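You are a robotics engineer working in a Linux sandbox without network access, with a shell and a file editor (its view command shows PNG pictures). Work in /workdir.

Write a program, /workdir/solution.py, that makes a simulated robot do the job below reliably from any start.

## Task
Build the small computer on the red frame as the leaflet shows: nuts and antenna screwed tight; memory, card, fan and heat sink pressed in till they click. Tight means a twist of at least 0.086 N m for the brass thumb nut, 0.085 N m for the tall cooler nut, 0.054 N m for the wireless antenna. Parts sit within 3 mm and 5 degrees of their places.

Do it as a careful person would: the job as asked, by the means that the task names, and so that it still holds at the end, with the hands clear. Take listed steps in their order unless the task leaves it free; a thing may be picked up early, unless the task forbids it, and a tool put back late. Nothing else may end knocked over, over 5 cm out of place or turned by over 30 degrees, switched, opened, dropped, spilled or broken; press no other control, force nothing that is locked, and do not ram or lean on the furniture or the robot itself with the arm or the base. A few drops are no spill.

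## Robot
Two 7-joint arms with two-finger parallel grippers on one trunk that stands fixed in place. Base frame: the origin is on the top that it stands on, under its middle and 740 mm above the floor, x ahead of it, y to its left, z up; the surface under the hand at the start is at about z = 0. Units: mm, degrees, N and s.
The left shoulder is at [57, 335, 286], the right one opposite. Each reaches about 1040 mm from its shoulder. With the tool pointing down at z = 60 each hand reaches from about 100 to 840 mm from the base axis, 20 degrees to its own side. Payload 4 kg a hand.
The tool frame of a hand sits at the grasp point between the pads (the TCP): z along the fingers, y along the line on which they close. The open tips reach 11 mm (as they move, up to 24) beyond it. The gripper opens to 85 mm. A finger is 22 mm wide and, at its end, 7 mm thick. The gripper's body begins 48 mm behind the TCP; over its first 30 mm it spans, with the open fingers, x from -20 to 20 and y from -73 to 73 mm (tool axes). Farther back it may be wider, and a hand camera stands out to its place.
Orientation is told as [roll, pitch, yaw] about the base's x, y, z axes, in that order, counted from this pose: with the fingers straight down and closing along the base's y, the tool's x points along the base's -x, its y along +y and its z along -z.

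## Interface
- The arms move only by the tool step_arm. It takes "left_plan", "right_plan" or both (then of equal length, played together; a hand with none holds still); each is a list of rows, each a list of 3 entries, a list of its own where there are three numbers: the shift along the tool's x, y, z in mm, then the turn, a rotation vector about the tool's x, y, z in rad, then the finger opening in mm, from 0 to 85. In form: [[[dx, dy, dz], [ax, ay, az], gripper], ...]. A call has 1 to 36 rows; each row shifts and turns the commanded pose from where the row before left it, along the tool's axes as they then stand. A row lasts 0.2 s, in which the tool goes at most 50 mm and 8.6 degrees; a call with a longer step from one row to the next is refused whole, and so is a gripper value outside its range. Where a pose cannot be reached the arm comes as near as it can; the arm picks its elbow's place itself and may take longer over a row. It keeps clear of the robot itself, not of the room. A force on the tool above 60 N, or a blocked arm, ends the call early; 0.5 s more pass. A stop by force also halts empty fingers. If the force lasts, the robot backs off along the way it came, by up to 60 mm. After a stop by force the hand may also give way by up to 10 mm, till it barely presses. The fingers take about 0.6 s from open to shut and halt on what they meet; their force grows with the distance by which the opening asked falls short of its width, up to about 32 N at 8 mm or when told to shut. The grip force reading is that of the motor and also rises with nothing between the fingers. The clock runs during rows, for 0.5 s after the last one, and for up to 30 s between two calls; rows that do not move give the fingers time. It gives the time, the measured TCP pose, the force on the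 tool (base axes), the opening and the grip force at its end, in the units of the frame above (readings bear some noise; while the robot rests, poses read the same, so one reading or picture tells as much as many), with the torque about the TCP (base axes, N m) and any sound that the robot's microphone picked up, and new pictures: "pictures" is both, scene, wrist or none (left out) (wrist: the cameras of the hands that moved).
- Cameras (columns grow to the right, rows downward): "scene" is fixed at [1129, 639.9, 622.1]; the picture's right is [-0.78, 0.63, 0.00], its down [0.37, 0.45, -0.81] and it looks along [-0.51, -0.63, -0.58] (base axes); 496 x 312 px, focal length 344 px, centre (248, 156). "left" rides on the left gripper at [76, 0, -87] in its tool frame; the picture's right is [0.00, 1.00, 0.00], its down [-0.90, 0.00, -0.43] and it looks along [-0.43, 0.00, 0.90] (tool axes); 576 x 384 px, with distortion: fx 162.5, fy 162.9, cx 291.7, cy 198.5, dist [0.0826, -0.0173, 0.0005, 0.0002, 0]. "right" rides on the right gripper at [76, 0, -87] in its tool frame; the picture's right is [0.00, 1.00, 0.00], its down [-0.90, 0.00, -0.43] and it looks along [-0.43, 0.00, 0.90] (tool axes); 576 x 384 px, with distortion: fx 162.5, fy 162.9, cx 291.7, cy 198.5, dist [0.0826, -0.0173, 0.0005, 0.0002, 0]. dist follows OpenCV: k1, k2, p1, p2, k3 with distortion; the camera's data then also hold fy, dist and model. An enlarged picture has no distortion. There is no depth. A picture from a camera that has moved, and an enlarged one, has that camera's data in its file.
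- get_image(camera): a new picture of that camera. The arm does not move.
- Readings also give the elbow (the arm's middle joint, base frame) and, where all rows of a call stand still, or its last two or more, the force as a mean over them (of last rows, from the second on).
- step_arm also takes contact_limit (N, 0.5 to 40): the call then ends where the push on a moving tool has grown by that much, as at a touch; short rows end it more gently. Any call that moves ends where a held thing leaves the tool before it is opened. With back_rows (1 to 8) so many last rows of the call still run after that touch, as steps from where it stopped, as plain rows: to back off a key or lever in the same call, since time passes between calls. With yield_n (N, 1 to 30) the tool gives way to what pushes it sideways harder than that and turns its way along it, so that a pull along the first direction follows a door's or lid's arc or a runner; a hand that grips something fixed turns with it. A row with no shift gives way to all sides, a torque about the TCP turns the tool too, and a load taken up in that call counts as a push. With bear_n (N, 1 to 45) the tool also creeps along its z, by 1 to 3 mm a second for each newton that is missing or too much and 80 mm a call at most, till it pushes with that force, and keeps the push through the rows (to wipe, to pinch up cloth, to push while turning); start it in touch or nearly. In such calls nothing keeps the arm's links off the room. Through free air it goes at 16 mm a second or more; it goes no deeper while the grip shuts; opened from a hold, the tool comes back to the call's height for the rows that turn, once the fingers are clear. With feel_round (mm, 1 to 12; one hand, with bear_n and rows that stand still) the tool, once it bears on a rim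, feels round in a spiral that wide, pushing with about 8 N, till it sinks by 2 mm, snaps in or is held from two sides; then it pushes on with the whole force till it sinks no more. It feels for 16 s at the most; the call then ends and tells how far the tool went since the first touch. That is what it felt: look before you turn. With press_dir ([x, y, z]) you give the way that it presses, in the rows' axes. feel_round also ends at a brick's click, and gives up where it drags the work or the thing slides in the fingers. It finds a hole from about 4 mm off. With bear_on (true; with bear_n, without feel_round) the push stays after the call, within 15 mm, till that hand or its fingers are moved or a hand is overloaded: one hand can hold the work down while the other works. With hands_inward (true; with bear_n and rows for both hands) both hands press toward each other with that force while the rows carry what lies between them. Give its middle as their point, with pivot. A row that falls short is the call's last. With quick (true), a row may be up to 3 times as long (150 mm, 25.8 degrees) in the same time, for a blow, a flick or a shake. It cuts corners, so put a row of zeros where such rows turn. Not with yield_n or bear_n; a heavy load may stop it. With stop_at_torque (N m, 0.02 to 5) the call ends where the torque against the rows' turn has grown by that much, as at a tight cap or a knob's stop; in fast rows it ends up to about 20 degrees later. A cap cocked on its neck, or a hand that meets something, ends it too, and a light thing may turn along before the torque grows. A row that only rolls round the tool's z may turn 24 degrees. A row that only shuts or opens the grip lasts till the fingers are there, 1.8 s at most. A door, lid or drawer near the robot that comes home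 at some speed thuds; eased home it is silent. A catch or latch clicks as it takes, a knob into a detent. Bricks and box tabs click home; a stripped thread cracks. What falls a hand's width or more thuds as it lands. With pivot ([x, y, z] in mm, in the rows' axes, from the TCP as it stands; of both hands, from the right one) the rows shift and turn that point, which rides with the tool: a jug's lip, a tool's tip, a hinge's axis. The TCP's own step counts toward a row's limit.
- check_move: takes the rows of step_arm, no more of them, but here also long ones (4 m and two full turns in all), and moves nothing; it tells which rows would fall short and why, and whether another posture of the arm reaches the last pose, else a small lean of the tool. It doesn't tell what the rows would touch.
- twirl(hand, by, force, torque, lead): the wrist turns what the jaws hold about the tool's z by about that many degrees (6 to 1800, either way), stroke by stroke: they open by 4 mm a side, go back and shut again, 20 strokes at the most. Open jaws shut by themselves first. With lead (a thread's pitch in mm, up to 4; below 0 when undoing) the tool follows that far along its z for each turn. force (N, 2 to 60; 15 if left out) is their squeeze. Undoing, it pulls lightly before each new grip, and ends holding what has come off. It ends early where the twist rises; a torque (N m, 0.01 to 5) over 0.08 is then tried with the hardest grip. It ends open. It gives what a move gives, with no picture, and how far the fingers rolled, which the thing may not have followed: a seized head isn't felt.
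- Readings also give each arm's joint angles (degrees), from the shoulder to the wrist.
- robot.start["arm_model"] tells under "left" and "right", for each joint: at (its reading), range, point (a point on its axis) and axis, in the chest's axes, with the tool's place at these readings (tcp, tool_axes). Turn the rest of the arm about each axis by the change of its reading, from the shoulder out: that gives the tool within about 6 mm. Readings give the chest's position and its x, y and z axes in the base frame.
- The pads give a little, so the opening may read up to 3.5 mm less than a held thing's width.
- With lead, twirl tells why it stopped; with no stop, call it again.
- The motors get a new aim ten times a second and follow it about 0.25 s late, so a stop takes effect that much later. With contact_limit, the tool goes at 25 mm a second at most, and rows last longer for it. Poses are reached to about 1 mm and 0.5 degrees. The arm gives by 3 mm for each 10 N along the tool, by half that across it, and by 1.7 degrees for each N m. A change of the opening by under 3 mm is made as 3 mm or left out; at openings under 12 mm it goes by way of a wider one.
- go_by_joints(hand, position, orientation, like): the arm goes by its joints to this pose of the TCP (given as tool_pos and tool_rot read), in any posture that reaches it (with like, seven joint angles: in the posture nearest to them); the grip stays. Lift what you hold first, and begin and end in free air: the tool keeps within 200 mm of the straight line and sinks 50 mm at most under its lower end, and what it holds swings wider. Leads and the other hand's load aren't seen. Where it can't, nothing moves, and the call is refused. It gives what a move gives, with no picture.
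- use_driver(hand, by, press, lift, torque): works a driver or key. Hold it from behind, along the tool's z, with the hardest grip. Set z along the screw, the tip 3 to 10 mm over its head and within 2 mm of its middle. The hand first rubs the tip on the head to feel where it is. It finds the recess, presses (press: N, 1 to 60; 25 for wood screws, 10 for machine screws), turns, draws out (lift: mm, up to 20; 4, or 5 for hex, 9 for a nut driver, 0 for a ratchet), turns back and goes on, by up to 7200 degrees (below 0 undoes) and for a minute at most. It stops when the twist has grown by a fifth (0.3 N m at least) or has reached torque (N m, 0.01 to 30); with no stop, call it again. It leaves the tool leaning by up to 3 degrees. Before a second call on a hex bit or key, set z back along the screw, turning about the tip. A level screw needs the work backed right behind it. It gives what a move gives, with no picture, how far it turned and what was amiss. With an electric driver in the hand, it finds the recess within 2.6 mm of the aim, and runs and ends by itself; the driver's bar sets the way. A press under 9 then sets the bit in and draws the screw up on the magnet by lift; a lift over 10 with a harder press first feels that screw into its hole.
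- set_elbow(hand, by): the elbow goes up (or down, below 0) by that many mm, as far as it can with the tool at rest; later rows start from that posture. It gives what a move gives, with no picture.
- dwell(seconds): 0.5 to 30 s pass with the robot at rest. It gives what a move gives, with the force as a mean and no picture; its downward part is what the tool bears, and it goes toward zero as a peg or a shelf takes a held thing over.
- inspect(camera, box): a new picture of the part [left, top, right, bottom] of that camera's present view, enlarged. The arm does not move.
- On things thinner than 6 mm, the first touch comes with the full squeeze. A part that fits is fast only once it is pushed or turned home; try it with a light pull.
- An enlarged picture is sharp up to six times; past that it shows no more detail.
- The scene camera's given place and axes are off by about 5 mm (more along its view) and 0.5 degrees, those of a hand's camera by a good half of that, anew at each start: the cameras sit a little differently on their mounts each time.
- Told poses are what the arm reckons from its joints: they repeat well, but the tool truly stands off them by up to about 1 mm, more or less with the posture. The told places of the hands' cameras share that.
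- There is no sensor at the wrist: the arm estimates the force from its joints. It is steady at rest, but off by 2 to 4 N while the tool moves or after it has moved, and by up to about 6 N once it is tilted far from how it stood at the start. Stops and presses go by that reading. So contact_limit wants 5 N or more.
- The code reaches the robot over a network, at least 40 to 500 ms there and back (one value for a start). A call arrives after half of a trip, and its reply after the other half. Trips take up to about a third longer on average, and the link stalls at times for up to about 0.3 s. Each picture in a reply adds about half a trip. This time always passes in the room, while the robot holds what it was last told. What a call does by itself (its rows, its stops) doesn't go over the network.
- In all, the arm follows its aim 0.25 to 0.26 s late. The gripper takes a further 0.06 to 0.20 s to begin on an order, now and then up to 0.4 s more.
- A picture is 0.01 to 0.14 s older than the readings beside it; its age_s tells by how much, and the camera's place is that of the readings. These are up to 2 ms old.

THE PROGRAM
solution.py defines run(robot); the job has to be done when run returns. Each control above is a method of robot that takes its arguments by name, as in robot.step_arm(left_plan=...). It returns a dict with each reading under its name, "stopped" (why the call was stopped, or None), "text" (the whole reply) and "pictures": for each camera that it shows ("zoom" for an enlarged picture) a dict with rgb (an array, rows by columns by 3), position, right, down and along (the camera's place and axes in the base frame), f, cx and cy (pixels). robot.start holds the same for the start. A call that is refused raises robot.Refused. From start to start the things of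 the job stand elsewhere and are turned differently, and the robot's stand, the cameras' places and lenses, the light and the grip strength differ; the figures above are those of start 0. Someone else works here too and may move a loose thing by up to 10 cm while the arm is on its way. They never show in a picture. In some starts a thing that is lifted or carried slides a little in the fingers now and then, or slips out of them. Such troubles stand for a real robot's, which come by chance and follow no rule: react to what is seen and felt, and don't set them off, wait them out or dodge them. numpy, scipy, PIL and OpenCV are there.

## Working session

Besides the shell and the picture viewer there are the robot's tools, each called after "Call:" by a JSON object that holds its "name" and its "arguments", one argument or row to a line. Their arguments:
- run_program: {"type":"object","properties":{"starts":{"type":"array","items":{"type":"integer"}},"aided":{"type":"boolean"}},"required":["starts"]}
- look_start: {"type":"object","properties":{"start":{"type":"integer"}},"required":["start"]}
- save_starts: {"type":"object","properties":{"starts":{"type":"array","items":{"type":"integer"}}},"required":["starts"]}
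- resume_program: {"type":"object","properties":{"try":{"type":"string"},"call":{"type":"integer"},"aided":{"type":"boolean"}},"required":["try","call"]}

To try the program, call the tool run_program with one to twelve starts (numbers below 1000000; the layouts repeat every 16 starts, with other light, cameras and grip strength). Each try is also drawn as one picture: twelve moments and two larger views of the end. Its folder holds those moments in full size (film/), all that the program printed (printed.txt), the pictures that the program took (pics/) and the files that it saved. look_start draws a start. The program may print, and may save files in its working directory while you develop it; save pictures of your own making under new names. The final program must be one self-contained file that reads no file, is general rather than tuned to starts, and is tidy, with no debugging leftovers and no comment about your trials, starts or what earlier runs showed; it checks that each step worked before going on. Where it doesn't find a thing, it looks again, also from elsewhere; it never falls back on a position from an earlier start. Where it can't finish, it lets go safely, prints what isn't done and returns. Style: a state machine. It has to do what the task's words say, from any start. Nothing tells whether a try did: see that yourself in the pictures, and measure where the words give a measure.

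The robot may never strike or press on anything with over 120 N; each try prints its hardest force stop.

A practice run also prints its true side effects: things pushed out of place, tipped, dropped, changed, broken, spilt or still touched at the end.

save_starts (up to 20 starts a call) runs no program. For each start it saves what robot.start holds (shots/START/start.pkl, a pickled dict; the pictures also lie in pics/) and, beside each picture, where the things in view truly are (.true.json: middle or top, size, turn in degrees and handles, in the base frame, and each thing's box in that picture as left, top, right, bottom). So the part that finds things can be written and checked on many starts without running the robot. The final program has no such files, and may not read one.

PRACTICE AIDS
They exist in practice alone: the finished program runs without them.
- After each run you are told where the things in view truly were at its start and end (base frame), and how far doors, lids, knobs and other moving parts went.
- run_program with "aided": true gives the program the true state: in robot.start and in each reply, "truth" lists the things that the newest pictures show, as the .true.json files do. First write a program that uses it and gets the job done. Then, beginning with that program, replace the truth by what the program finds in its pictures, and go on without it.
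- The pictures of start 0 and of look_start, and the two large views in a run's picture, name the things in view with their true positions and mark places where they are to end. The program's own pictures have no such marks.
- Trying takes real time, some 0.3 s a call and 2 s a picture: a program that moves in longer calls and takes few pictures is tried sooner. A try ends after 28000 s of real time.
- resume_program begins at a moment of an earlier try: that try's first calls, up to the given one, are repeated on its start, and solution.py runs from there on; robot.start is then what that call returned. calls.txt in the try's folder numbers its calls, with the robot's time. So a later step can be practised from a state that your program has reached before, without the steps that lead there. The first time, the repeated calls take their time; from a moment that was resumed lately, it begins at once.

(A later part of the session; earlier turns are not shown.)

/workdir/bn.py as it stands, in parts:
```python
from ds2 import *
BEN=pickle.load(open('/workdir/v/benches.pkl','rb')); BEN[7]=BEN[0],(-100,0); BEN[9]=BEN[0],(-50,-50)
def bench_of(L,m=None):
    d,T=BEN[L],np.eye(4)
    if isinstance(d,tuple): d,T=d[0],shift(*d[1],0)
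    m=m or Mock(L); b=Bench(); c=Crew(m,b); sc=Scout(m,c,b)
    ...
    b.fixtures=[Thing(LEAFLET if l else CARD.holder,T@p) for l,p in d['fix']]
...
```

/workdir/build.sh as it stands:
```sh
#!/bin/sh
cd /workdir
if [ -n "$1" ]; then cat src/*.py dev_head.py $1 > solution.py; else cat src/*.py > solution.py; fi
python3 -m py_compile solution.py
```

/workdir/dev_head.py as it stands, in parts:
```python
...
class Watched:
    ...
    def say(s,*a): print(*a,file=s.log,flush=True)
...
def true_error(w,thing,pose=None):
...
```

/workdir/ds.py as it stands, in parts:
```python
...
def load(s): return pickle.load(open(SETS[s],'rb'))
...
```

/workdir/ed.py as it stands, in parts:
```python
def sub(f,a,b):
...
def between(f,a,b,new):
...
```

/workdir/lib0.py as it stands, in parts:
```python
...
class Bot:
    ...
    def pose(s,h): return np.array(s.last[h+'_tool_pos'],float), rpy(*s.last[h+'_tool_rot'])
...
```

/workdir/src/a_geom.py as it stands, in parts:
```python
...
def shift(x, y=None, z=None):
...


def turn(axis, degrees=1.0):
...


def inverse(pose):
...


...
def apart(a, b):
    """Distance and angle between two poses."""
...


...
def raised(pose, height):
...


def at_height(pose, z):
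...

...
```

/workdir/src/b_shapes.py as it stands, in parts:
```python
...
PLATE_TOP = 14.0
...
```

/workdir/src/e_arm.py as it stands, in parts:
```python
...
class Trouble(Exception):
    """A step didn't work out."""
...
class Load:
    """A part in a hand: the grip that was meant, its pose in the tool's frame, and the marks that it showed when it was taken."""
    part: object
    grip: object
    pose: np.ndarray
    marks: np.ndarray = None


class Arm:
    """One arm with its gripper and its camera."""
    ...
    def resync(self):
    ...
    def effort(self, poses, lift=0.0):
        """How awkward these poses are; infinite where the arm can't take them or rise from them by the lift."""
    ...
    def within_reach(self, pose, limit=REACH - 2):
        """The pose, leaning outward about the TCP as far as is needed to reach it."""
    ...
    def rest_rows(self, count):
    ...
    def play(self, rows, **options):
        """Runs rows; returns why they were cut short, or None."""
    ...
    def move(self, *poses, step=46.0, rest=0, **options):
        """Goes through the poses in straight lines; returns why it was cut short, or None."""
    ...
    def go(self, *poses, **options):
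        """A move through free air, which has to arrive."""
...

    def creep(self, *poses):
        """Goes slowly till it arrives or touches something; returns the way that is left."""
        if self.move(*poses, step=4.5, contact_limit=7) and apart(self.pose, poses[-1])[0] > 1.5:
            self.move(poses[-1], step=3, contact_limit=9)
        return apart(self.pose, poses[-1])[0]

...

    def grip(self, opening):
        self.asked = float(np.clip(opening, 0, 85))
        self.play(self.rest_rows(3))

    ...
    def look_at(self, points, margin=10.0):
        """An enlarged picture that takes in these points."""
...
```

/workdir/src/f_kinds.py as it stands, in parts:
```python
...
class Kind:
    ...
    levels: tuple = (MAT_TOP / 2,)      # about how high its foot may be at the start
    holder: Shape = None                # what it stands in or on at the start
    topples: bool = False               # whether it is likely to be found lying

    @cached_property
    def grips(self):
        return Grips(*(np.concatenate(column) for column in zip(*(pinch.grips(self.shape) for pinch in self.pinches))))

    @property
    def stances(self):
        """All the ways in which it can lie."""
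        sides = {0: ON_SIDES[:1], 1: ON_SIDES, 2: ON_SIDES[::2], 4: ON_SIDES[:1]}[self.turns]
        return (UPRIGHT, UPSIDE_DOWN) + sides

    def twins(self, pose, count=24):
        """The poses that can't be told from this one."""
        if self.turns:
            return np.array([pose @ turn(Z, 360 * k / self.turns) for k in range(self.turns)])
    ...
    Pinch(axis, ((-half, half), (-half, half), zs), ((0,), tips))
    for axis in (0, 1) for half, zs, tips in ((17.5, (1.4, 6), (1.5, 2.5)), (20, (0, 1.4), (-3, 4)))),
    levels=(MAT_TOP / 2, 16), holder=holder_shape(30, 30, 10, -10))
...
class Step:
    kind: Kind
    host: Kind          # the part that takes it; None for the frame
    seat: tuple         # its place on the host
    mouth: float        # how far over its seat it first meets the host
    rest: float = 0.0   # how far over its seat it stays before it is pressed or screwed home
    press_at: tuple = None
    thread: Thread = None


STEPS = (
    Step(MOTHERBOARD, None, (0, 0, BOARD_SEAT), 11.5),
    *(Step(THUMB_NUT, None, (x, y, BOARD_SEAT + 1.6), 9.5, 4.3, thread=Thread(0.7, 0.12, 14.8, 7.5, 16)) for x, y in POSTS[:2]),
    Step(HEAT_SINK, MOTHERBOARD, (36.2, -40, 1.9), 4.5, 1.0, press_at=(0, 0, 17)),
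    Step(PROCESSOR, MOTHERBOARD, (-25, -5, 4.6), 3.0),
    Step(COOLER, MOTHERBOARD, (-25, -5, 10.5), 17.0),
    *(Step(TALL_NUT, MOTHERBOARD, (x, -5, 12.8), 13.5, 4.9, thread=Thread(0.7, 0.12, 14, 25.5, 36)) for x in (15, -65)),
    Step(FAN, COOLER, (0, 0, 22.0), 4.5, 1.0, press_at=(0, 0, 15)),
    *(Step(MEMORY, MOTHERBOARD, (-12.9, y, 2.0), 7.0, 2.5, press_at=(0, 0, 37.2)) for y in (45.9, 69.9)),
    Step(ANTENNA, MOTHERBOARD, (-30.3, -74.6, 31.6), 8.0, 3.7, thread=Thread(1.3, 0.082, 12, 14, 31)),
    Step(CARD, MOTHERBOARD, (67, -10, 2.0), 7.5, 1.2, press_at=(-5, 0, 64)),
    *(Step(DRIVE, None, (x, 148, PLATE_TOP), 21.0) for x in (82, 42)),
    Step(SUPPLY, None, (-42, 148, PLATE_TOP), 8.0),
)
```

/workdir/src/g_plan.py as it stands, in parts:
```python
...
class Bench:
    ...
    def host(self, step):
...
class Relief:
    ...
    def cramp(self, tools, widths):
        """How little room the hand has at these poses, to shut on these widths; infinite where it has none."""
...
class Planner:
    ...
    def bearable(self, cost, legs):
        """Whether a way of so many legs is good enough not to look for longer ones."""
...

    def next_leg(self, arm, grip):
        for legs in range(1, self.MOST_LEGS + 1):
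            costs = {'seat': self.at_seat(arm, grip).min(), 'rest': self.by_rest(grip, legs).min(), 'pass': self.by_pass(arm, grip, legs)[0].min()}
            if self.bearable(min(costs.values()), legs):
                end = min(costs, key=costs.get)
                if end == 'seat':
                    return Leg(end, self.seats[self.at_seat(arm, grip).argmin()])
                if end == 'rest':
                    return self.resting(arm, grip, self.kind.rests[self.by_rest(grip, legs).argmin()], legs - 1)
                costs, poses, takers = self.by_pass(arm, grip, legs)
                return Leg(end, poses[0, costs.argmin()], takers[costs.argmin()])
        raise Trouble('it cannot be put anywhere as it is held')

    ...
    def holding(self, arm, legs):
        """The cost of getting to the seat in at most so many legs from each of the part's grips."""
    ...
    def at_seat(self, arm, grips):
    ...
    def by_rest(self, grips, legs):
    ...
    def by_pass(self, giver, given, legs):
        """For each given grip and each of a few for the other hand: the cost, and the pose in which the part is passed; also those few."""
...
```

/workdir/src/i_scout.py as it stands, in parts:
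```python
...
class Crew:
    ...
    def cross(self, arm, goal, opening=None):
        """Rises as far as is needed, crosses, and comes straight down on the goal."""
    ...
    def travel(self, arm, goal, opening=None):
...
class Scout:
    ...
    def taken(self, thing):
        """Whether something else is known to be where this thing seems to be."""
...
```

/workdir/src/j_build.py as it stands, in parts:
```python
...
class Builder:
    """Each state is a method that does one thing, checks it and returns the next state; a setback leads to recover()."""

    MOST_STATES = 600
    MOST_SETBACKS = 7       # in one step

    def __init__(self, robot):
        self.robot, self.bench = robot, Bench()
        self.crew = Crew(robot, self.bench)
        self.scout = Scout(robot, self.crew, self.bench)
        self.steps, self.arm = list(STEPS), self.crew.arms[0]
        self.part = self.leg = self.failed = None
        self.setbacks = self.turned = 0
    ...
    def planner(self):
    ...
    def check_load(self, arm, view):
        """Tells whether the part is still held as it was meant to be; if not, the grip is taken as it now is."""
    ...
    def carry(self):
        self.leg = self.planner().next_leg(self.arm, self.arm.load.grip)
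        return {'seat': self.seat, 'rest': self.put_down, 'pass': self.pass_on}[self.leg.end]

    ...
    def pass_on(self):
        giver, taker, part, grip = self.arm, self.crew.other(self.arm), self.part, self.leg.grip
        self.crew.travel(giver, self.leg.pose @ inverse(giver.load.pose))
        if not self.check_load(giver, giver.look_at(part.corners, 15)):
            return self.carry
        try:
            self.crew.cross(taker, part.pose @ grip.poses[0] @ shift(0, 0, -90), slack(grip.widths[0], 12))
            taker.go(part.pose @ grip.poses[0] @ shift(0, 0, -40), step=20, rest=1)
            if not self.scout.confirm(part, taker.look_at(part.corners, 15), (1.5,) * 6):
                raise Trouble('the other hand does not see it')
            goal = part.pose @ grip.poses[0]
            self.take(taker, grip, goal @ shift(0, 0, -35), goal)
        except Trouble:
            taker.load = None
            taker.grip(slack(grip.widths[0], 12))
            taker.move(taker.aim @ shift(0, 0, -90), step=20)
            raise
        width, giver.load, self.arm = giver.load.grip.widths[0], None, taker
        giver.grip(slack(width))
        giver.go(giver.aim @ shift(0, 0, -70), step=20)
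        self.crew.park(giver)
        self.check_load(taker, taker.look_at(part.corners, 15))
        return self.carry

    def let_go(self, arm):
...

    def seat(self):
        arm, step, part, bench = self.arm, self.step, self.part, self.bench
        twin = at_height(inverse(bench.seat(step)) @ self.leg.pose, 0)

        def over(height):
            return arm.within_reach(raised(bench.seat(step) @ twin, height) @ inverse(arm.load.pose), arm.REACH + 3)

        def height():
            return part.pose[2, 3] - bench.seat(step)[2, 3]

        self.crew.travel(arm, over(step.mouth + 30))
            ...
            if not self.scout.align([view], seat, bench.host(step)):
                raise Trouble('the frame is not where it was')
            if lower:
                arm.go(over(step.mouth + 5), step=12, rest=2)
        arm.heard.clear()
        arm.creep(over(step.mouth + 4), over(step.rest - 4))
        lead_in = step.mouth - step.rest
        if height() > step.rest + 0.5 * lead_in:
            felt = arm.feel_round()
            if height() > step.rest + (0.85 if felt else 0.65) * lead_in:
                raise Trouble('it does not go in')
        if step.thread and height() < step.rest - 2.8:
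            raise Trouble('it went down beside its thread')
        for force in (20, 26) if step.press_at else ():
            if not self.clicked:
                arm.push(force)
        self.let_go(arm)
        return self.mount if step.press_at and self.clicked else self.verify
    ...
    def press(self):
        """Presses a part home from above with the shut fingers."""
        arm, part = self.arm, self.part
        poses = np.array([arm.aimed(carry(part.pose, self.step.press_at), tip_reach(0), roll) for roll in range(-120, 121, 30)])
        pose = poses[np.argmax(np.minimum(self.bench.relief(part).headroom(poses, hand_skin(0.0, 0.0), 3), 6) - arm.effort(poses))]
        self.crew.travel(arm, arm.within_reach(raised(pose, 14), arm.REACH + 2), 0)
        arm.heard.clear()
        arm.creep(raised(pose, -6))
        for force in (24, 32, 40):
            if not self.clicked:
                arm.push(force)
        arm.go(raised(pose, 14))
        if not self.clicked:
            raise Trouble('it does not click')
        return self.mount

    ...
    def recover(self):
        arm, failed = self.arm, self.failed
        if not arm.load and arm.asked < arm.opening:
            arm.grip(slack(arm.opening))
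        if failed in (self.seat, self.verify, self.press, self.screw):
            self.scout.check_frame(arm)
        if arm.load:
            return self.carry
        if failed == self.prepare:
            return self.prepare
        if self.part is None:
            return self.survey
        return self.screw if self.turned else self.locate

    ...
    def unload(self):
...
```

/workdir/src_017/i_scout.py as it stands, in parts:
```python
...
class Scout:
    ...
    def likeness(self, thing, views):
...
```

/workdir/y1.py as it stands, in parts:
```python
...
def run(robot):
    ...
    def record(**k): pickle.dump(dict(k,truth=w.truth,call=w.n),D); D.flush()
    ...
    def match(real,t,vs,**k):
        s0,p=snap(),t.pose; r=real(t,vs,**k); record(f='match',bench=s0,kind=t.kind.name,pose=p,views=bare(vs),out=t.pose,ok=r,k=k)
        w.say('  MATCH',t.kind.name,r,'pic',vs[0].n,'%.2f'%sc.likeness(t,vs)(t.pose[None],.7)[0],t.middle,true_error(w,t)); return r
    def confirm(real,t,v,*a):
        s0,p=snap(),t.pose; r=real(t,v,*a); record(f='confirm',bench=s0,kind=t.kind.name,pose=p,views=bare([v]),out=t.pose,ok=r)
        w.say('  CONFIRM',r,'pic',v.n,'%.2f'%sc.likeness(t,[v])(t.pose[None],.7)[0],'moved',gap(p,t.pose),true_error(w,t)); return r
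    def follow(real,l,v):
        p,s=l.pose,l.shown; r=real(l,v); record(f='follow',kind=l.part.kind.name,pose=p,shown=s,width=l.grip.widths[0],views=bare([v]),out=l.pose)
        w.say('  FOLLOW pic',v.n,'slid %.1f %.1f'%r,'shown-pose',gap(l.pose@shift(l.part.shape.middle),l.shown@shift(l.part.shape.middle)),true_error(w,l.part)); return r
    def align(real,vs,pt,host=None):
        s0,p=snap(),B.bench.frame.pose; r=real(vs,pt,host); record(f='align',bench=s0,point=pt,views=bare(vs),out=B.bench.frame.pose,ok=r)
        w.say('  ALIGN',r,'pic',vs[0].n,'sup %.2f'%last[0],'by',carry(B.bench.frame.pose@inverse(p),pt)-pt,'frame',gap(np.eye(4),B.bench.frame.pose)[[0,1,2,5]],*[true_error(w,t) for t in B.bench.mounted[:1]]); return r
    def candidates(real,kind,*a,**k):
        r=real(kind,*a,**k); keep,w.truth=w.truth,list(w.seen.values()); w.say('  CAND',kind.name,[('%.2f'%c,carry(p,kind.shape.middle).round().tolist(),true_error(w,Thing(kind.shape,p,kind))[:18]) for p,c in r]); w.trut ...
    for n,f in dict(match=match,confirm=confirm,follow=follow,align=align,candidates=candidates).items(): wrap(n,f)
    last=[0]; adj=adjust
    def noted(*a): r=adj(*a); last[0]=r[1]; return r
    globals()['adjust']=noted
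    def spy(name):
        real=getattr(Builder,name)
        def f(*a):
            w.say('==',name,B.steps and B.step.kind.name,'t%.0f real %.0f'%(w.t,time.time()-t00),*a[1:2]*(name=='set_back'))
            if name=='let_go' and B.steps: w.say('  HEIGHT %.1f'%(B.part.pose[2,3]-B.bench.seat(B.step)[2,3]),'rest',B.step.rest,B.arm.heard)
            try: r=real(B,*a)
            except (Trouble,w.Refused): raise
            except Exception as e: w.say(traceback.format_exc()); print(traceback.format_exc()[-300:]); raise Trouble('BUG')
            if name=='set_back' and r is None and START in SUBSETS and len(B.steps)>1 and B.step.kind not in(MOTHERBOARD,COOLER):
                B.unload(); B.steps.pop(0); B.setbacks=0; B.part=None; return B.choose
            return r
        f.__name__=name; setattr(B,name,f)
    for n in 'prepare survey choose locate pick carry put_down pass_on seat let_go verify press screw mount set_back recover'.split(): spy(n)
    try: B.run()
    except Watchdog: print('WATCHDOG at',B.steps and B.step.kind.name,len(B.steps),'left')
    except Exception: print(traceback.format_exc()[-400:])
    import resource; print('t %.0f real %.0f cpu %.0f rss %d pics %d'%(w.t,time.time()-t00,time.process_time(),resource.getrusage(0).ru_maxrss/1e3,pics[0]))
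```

```bash
cd /workdir && cat > e1.py <<'EOF'
from ed import *
between('e_arm.py','    def creep(self','    def grip(self','''    def creep(self, *poses, step=4.5):
        """Goes slowly till it arrives or touches something; returns the way that is left."""
        if self.move(*poses, step=step, contact_limit=7) and apart(self.pose, poses[-1])[0] > 1.5:
            self.move(poses[-1], step=min(step, 3), contact_limit=9)
        return apart(self.pose, poses[-1])[0]

    def push(self, force, **options):
        """Pushes straight down with this force, from a touch, and lets up again; returns what the robot said of it."""
        stopped = self.play(self.rest_rows(10), bear_n=force, press_dir=(-self.pose[2, :3]).tolist(), **options)
        said = self.said
        self.resync()
        if not stopped:
            self.aim = self.pose @ shift(-force * self.GIVE * self.pose[2, :3])
            self.move(self.pose, step=3)
        return said

    def feel_round(self):
        """Lets what is held sink into an opening that it has just missed; tells whether it was felt to be in."""
        return 'held from two sides' in self.push(8, feel_round=3)

''')
sub('e_arm.py','''    """A part in a hand: the grip that was meant, its pose in the tool's frame, and the marks that it showed when it was taken."""''',
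'''    """A part in a hand: the grip that was meant, its pose in the tool's frame, the marks that it showed when it was
    taken, and how often it has missed its seat since."""''')
sub('e_arm.py','''    marks: np.ndarray = None
''','''    marks: np.ndarray = None
    misses: int = 0
''')
sub('f_kinds.py','((17.5, (1.4, 6), (1.5, 2.5)),','((17.5, (1.4, 6), (2.6,)),')
sub('f_kinds.py','''    thread: Thread = None

''','''    thread: Thread = None
    snug: bool = False  # whether its bay leaves it next to no play lengthwise

    def easing(self, way):
        """Poses over the seat by which a snug part dips one end into its bay, sets it against the wall there and comes
        level. It sways all the while, so as not to come to rest on the rim."""
        sizes = np.ptp(self.kind.shape.bounds, axis=0)[:2]
        along, tilt = way * np.eye(3)[sizes.argmax()], np.degrees(8 / sizes.max())
        across, end = np.cross(Z, along), along * sizes.max() / 2
        stages = np.array([(0, -1.5, -2.5, tilt), (17, 4.5, -2.5, tilt), (20, 4.5, 1.5, tilt), (33, 4.5, 1.5, 0), (34, 5, 0.5, 0)])
        depths, pushes, tilts = (np.interp(range(35), stages[:, 0], column) for column in stages.T[1:])
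        return [shift(end + (self.mouth - depth) * Z + push * along + np.sin(k * np.pi / 2) * across) @ turn(across, tilt) @ shift(-end)
                for k, (depth, push, tilt) in enumerate(zip(depths, pushes, tilts))]

''')
sub('f_kinds.py','(x, 148, PLATE_TOP), 21.0)','(x, 148, PLATE_TOP), 20.5, snug=True)')
sub('f_kinds.py','(-42, 148, PLATE_TOP), 8.0)','(-42, 148, PLATE_TOP), 8.0, snug=True)')
between('g_plan.py','    def next_leg(self','            if self.bearable(min','''    def next_leg(self, arm, grip, doubt=0.0):
        """Where the part goes next from this grip; the doubt is added to the cost of going straight to the seat."""
        for legs in range(1, self.MOST_LEGS + 1):
            costs = {'seat': self.at_seat(arm, grip).min() + doubt, 'rest': self.by_rest(grip, legs).min(),
                     'pass': self.by_pass(arm, grip, legs)[0].min()}
''')
sub('j_build.py','''        self.leg = self.planner().next_leg(self.arm, self.arm.load.grip)
''','''        load = self.arm.load
        self.leg = self.planner().next_leg(self.arm, load.grip, 40 * (load.misses >= 2))
''')
sub('j_build.py','(1.5,) * 6)','(1, 1, 1, 0.2, 0.2, 0.2))')
sub('j_build.py','MOST_SETBACKS = 7 ','MOST_SETBACKS = 10')
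between('j_build.py','    def seat(self):','    @property\n    def clicked','''    def holding(self, pose):
        """The tool's pose that puts the held part at this pose over its seat."""
        seat = self.bench.seat(self.step)
        twin = turn(Z, 0) @ at_height(inverse(seat) @ self.leg.pose, 0)
        return self.arm.within_reach(seat @ pose @ twin @ inverse(self.arm.load.pose), Arm.REACH + 3)

    def height(self):
        """How far the part is over its seat."""
        return self.part.pose[2, 3] - self.bench.seat(self.step)[2, 3]

    def line_up(self):
        arm, step, part = self.arm, self.step, self.part
        self.crew.travel(arm, self.holding(shift((step.mouth + 30) * Z)))
        for lower in (True, False):
            view = arm.look_at(np.vstack([part.corners, part.corners - self.height() * Z]), 40)
            if not self.check_load(arm, view):
                return self.carry
            if not self.scout.align([view], self.bench.seat(step)[:3, 3], self.bench.host(step)):
                raise Trouble('the frame is not where it was')
            if lower:
                arm.go(self.holding(shift((step.mouth + 5) * Z)), step=12, rest=2)
        return self.seat

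    def seat(self):
        arm, step = self.arm, self.step
        arm.heard.clear()
        arm.load.misses += 1
        if step.snug:
            self.ease_in()
        else:
            arm.go(self.holding(shift((step.mouth + 2.5) * Z)), rest=1)
        arm.creep(self.holding(shift((step.rest - 3.5) * Z)), step=1.6)
        lead_in = step.mouth - step.rest
        if self.height() > step.rest + min(0.5 * lead_in, 2.2):
            felt = self.height() < step.mouth - 4 * step.snug + 3 * (not step.snug) and arm.feel_round()
            if self.height() > step.rest + (min(0.85 * lead_in, 4) if felt else min(0.65 * lead_in, 3)):
                raise Trouble('it does not go in')
        if step.thread and self.height() < step.rest - 2.8:
            raise Trouble('it went down beside its thread')
        for force in (20, 25) if step.press_at else ():
            if not self.clicked:
                arm.push(force)
        self.let_go(arm)
        return self.mount if step.press_at and self.clicked else self.verify

    def ease_in(self):
        arm, relief = self.arm, self.bench.relief(self.part)
        ways = np.array([[self.holding(pose) for pose in self.step.easing(way)] for way in (1, -1)])
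        deepest = ways[:, 20]
        way = ways[np.argmin(np.minimum(arm.effort(deepest), 20) + relief.cramp(deepest, np.repeat(arm.load.grip.widths, 2)))]
        arm.go(raised(way[0], 2), step=8, rest=1)
        if arm.move(*way, contact_limit=16):
            raise Trouble('it catches on the rim')

''')
sub('j_build.py','twin = turn(Z, 0) @ at_height','twin = at_height')
sub('j_build.py',"""            felt = self.height() < step.mouth - 4 * step.snug + 3 * (not step.snug) and arm.feel_round()
""","""            felt = arm.feel_round()
""")
sub('j_build.py',"{'seat': self.seat,","{'seat': self.line_up,")
sub('j_build.py',"if failed in (self.seat,","if failed in (self.line_up, self.seat,")
sub('j_build.py',"if not arm.load and arm.asked < arm.opening:","if not arm.load and not arm.asked:")
sub('j_build.py',"for force in (24, 32, 40):","for force in (24, 32, 42):")

s=open('/workdir/y1.py').read()
s=s.replace("'%.2f'%sc.likeness(t,vs)(t.pose[None],.7)[0],t.middle","'%.2f'%worth[0],t.middle")
s=s.replace("'%.2f'%sc.likeness(t,[v])(t.pose[None],.7)[0],","")
i=s.index("    def follow(real"); j=s.index("    def align(real")
s=s[:i]+'''    def follow(real,l,v):
        p,s=l.pose,l.marks; real(l,v); record(f='follow',kind=l.part.kind.name,pose=p,marks=s,width=l.grip.widths[0],views=bare([v]),out=l.pose)
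        w.say('  FOLLOW pic',v.n,'first' if s is None else 'slid %.1f %.1f'%apart(inverse(p),inverse(l.pose)),'NO MARKS'*(l.marks is None),true_error(w,l.part))
'''+s[j:]
s=s.replace("    globals()['adjust']=noted\n","""    globals()['adjust']=noted
    worth=[0]; stl=settle
    def settled(*a): r=stl(*a); worth[0]=r[1]; return r
    globals()['settle']=settled
""")
s=s.replace("pass_on seat let_go","pass_on line_up seat let_go")
open('/workdir/y1.py','w').write(s)
EOF
PYTHONPATH=/workdir python3 e1.py; cat mock.py; cat t16.py; cat t15.py | head -30; cat t20.py; grep -n "view_of\|told_mount" *.py | grep -v solution | cut -c1-140
```

```text
"""A kinematic stand-in for the robot, to catch errors before a real try."""
from ds import *
class Mock:
    class Refused(Exception): pass
    def __init__(s,k):
        s.start=pickle.load(open(f'/workdir/shots/{k%16}/start.pkl','rb')); s.arms={n:Arm(s,n) for n in('left','right')}
        s.pose={n:a.pose for n,a in s.arms.items()}; s.w=dict(left=85,right=85); s.t=0; s.j={n:a.roll for n,a in s.arms.items()}; s.calls=0
    def reply(s):
        r=dict(time=s.t,text='',stopped=None,pictures={}); s.calls+=1
        for n,T in s.pose.items():
            r[n+'_tool_pos']=T[:3,3].tolist(); r[n+'_tool_rot']=Rotation.from_matrix(T[:3,:3]@DOWNWARD[:3,:3]).as_euler('xyz',degrees=True).tolist()
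            r[n+'_grip_width']=s.w[n]; r[n+'_force']=[0,0,0]; r[n+'_joint angles']=[0]*6+[s.j[n]*s.arms[n].side]
        return r
    def step_arm(s,**k):
        for n in s.pose:
            rows=k.get(n+'_plan')
            if rows is None: continue
            assert 1<=len(rows)<=36
            for d,a,g in rows:
                assert np.linalg.norm(d)<=50 and 0<=g<=85 and (np.degrees(np.linalg.norm(a))<=8.6 or (abs(a[0])+abs(a[1])==0 and np.degrees(abs(a[2]))<=24)),(d,a,g)
                s.pose[n]=s.pose[n]@shift(d)@turn(np.degrees(a)); s.w[n]=g; s.t+=.2
                st,tw,be,ro=s.arms[n].posture(s.pose[n]); s.j[n]+=wrapped(ro-s.j[n])
                if st>735 or st<250 or abs(s.j[n])>170 or be<12 or be>120: print('  LIMIT',n,s.pose[n][:3,3].round(),np.round([st,tw,be,s.j[n]]))
        s.t+=.8; return s.reply()
    def go_by_joints(s,hand,position,orientation,like):
        T=shift(position); T[:3,:3]=Rotation.from_euler('xyz',orientation,degrees=True).as_matrix()@DOWNWARD[:3,:3]; s.pose[hand]=T; s.j[hand]=s.arms[hand].posture(T)[3]; return s.reply()
    def inspect(s,camera,box):
        assert 0<=box[0]<box[2]<=576 and 0<=box[1]<box[3]<=384,box
        c=s.pose[camera]@s.arms[camera].told_mount; r=s.reply()
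        r['pictures']['zoom']=dict(rgb=np.zeros((384,576,3),np.uint8),f=300,cx=288,cy=192,position=c[:3,3],down=c[:3,1],along=c[:3,2]); return r
from bn import *
class M2(Mock):
    def step_arm(s,**k):
        B=s.B; a=B.arm; n=a.name; stop=None; rows=k.get(n+'_plan'); heard=''
        r=Mock.step_arm(s,**k)
        for h in B.crew.arms:
            if s.w[h.name]==0 and B.part is not None and s.state in('pick','pass_on','seat','put_down','carry','unload') :
                s.w[h.name]=h.load.grip.widths[0] if h.load else s.width
        if a.load and s.state in('seat','put_down') and rows:
            z=(s.pose[n]@a.load.pose)[2,3]; fl=B.bench.seat(B.step)[2,3]+B.step.rest if s.state=='seat' else B.leg.pose[2,3]
            if z<fl: s.pose[n]=raised(s.pose[n],fl-z); stop='contact' if 'contact_limit' in k else None
        if s.state in('seat','press') and rows and 'contact_limit' not in k and len(rows)>5 and (s.state=='press' or s.k%2): heard='heard: snap'
        # hands apart?
        L,R=s.pose['left'],s.pose['right']
        if within((inverse(L)@R)[None],skin(hand_solids(float(s.w['right'])),14),hand_solids(float(s.w['left'])),3)[0]: print('  HANDS TOUCH',s.state)
        r=s.reply(); r['stopped']=stop; r['text']=heard; return r
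    def twirl(s,hand,**k):
        s.t+=12; r=s.reply(); r['text']='stopped: the twist at the wrist rose to the torque asked for'; return r
    def inspect(s,camera,box): s.pics+=1; return Mock.inspect(s,camera,box)
for L in [int(a) for a in sys.argv[1:]]:
    m=M2(L); m.k=L; m.pics=0; m.state=''; B=m.B=Builder(m); _,b,_,_=bench_of(L); t0=time.process_time(); sc=B.scout
    def survey(): B.bench.__dict__.update(b.__dict__)
    sc.survey=survey; sc.find_frame=lambda:None
    def stub(name,result):
        real=getattr(sc,name)
        def f(*a,**k):
            keep=[(t,t.pose) for t in B.bench.things()]; ld=[(h.load,h.load.pose) for h in B.crew.arms if h.load]
            if L==0: real(*a,**k)
            for t,p in keep: t.pose=p
            for l,p in ld: l.pose=p
            return result
        setattr(sc,name,f)
    for n,r in(('match',True),('confirm',True),('follow',(0,0)),('align',True)): stub(n,r)
    def spy(name):
        real=getattr(Builder,name)
        def f(*a):
            m.state=name
            if name=='take': m.state='pick'; m.width=a[1].widths[0]
            return real(B,*a)
        f.__name__=name; setattr(B,name,f)
    for n in 'locate pick take carry put_down pass_on seat verify press screw mount recover unload'.split(): spy(n)
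    B.run(); print(L,'t %.0f calls %d pics %d cpu %.0f rss %d'%(m.t,m.calls/2,m.pics,time.process_time()-t0,rss()),flush=True)
from bn import *
for L in [int(a) for a in sys.argv[1:]]:
    m,b,c,sc=bench_of(L); line=[]; t0=time.process_time()
    for step in STEPS:
        part=next(t for t in b.loose if t.kind is step.kind); txt=step.kind.name.split()[-1][:4]+':'; t1=time.process_time()
        try:
            for _ in range(3):
                P=Planner(b,c,part,step); arm,part.pose,g=P.pick(); lean=lambda p:angle_between((p@g.poses[0])[:3,2],-Z)
                txt+='%s%.0f/w%.0f'%(arm.name[0].upper(),lean(part.pose),g.widths[0]); leg=P.next_leg(arm,g)
                if leg.end=='pass': arm,g=c.other(arm),leg.grip; txt+='>pass'; leg=P.next_leg(arm,g)
                txt+='>%s%.0f'%(leg.end[0],lean(leg.pose))
                if leg.end=='seat': break
                part.pose=leg.pose; txt+='@%.0f,%.0f '%tuple(part.middle[:2])
        except Trouble as e: txt+=' FAIL '+str(e)
        dt=time.process_time()-t1; line.append(txt+(' (%.0fs)'%dt if dt>3 else ''))
        b.loose.remove(part); part.pose=b.seat(step); b.mounted.append(part)
    print(L,'%.0fs %dMB'%(time.process_time()-t0,rss()),' '.join(line),flush=True)
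import sys,os; sys.path.insert(0,'/workdir'); from mock import Mock
os.chdir('/tmp'); import solution; solution.run(Mock(0))
ds2.py:16:            vs=[a.view_of(pic(f)) for f in fs[20*k:20*k+5]]; cal[a.name]=calibrate(fr,vs[:4],vs[4]); fr=cal[a.name][1]
ds2.py:17:        a.mount_error=cal[a.name][0]; b.frame=Thing(FRAME,cal[a.name][1]); views+=[a.view_of(pic(f)) for f in fs[20*k+5:20*k+20]]
mock.py:29:        c=s.pose[camera]@s.arms[camera].told_mount; r=s.reply()
t1.py:8:    f=spot_frame([View(pics['scene'])]+[a.view_of(pics[n]) for n,a in arms.items()])
t23.py:12:        vs=[a.view_of(pic(f)) for f in fs[20*k:20*k+5]]; line=f'{s} {a.name:5}'
t7.py:7:        f=spot_frame([View(st['pictures']['scene'])]+[a.view_of(st['pictures'][a.name]) for a in arms_of(s)])
t_close.py:7:    views=[View(pics['scene'])]+[a.view_of(pics[n]) for n,a in arms.items()]
t_close.py:39:            o['sv'].append(keep(a.view_of(r['pictures']['zoom'])))
t_close.py:40:        o['told_mount']=a.told_mount
t_collect.py:7:    views=[View(pics['scene'])]+[a.view_of(pics[n]) for n,a in arms.items()]
t_collect.py:28:            o['sv'].append(keep(a.view_of(r['pictures']['zoom'])))
t_collect.py:29:        o['told_mount']=a.told_mount
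```

```bash
cd /workdir && sed -i 's/s.arms\[camera\].told_mount/Arm.MOUNT/' mock.py && python3 - <<'EOF'
s=open('/workdir/t16.py').read()
s=s.replace("s.state in('pick','pass_on','seat',","s.state in('pick','pass_on','line_up','seat',").replace("'contact_limit' not in k and len(rows)>5","'bear_n' in k").replace("pass_on seat verify","pass_on line_up seat verify")
open('/workdir/t16.py','w').write(s)
EOF
export OMP_NUM_THREADS=1; (timeout 280 python3 t16.py 0 3 > v/o1.txt 2>&1 &); timeout 280 python3 t16.py 12 5 2>&1 | tail -20; sleep 15; cat v/o1.txt | tail -20
```

```text
heat sink, verify: it sits 0.0 mm aside, 14.5 mm high and 0 degrees off
heat sink, verify: it sits 0.0 mm aside, 14.5 mm high and 0 degrees off
heat sink, verify: it sits 0.0 mm aside, 14.5 mm high and 0 degrees off
heat sink, verify: it sits 0.0 mm aside, 14.5 mm high and 0 degrees off
heat sink, verify: it sits 0.0 mm aside, 14.5 mm high and 0 degrees off
heat sink, verify: it sits 0.0 mm aside, 14.5 mm high and 0 degrees off
heat sink, verify: it sits 0.0 mm aside, 14.5 mm high and 0 degrees off
heat sink, verify: it sits 0.0 mm aside, 14.5 mm high and 0 degrees off
heat sink, verify: it sits 0.0 mm aside, 14.5 mm high and 0 degrees off
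heat sink, verify: it sits 0.0 mm aside, 14.5 mm high and 0 degrees off
heat sink, verify: it sits 0.0 mm aside, 14.5 mm high and 0 degrees off
Not done: heat sink, processor, cooler, tall cooler nut, tall cooler nut, fan, memory module, memory module, antenna, graphics card, drive, drive, power supply.
12 t 781 calls 366 pics 130 cpu 22 rss 139
The computer is built.
5 t 1086 calls 405 pics 142 cpu 38 rss 149
```

```bash
cd /workdir && cat v/o1.txt | tail -5; sed -i "s/if name=='set_back' and r is None and START in SUBSETS and len/if name=='set_back' and r is None and len/" y1.py && python3 - <<'EOF'
s=open('/workdir/y1.py').read()
s=s.replace("                B.unload(); B.steps.pop(0)","                print('SKIPPED',B.step.kind.name)\n                try: B.unload()\n                except Trouble as e: print('unload',e); return None\n                B.steps.pop(0)")
open('/workdir/y1.py','w').write(s)
EOF
echo "{'minutes':66,'setbacks':4}" > subsets.txt; ./build.sh y1.py && OMP_NUM_THREADS=1 timeout 200 python3 t20.py 2>&1 | tail -8; free -m
```

```text
motherboard, survey: the left camera does not show the frame as expected
motherboard, survey: the left camera does not show the frame as expected
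motherboard, survey: the left camera does not show the frame as expected
motherboard, survey: the left camera does not show the frame as expected
motherboard, survey: the left camera does not show the frame as expected
Not done: motherboard, brass thumb nut, brass thumb nut, heat sink, processor, cooler, tall cooler nut, tall cooler nut, fan, memory module, memory module, antenna, graphics card, drive, drive, power supply.
t 90 real 12 cpu 13 rss 136 pics 25
               total        used        free      shared  buff/cache   available
Mem:            3984         454        3432          13         322        3529
Swap:              0           0           0
```

```bash
cd /workdir && sleep 45; cat v/o1.txt | tail -5; pgrep -af t16
```

```text
heat sink, verify: it sits 0.0 mm aside, 14.5 mm high and 0 degrees off
heat sink, verify: it sits 0.0 mm aside, 14.5 mm high and 0 degrees off
heat sink, verify: it sits 0.0 mm aside, 14.5 mm high and 0 degrees off
Not done: heat sink, processor, cooler, tall cooler nut, tall cooler nut, fan, memory module, memory module, antenna, graphics card, drive, drive, power supply.
0 t 731 calls 358 pics 128 cpu 123 rss 164
21912 timeout 280 python3 t16.py 0 3
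```

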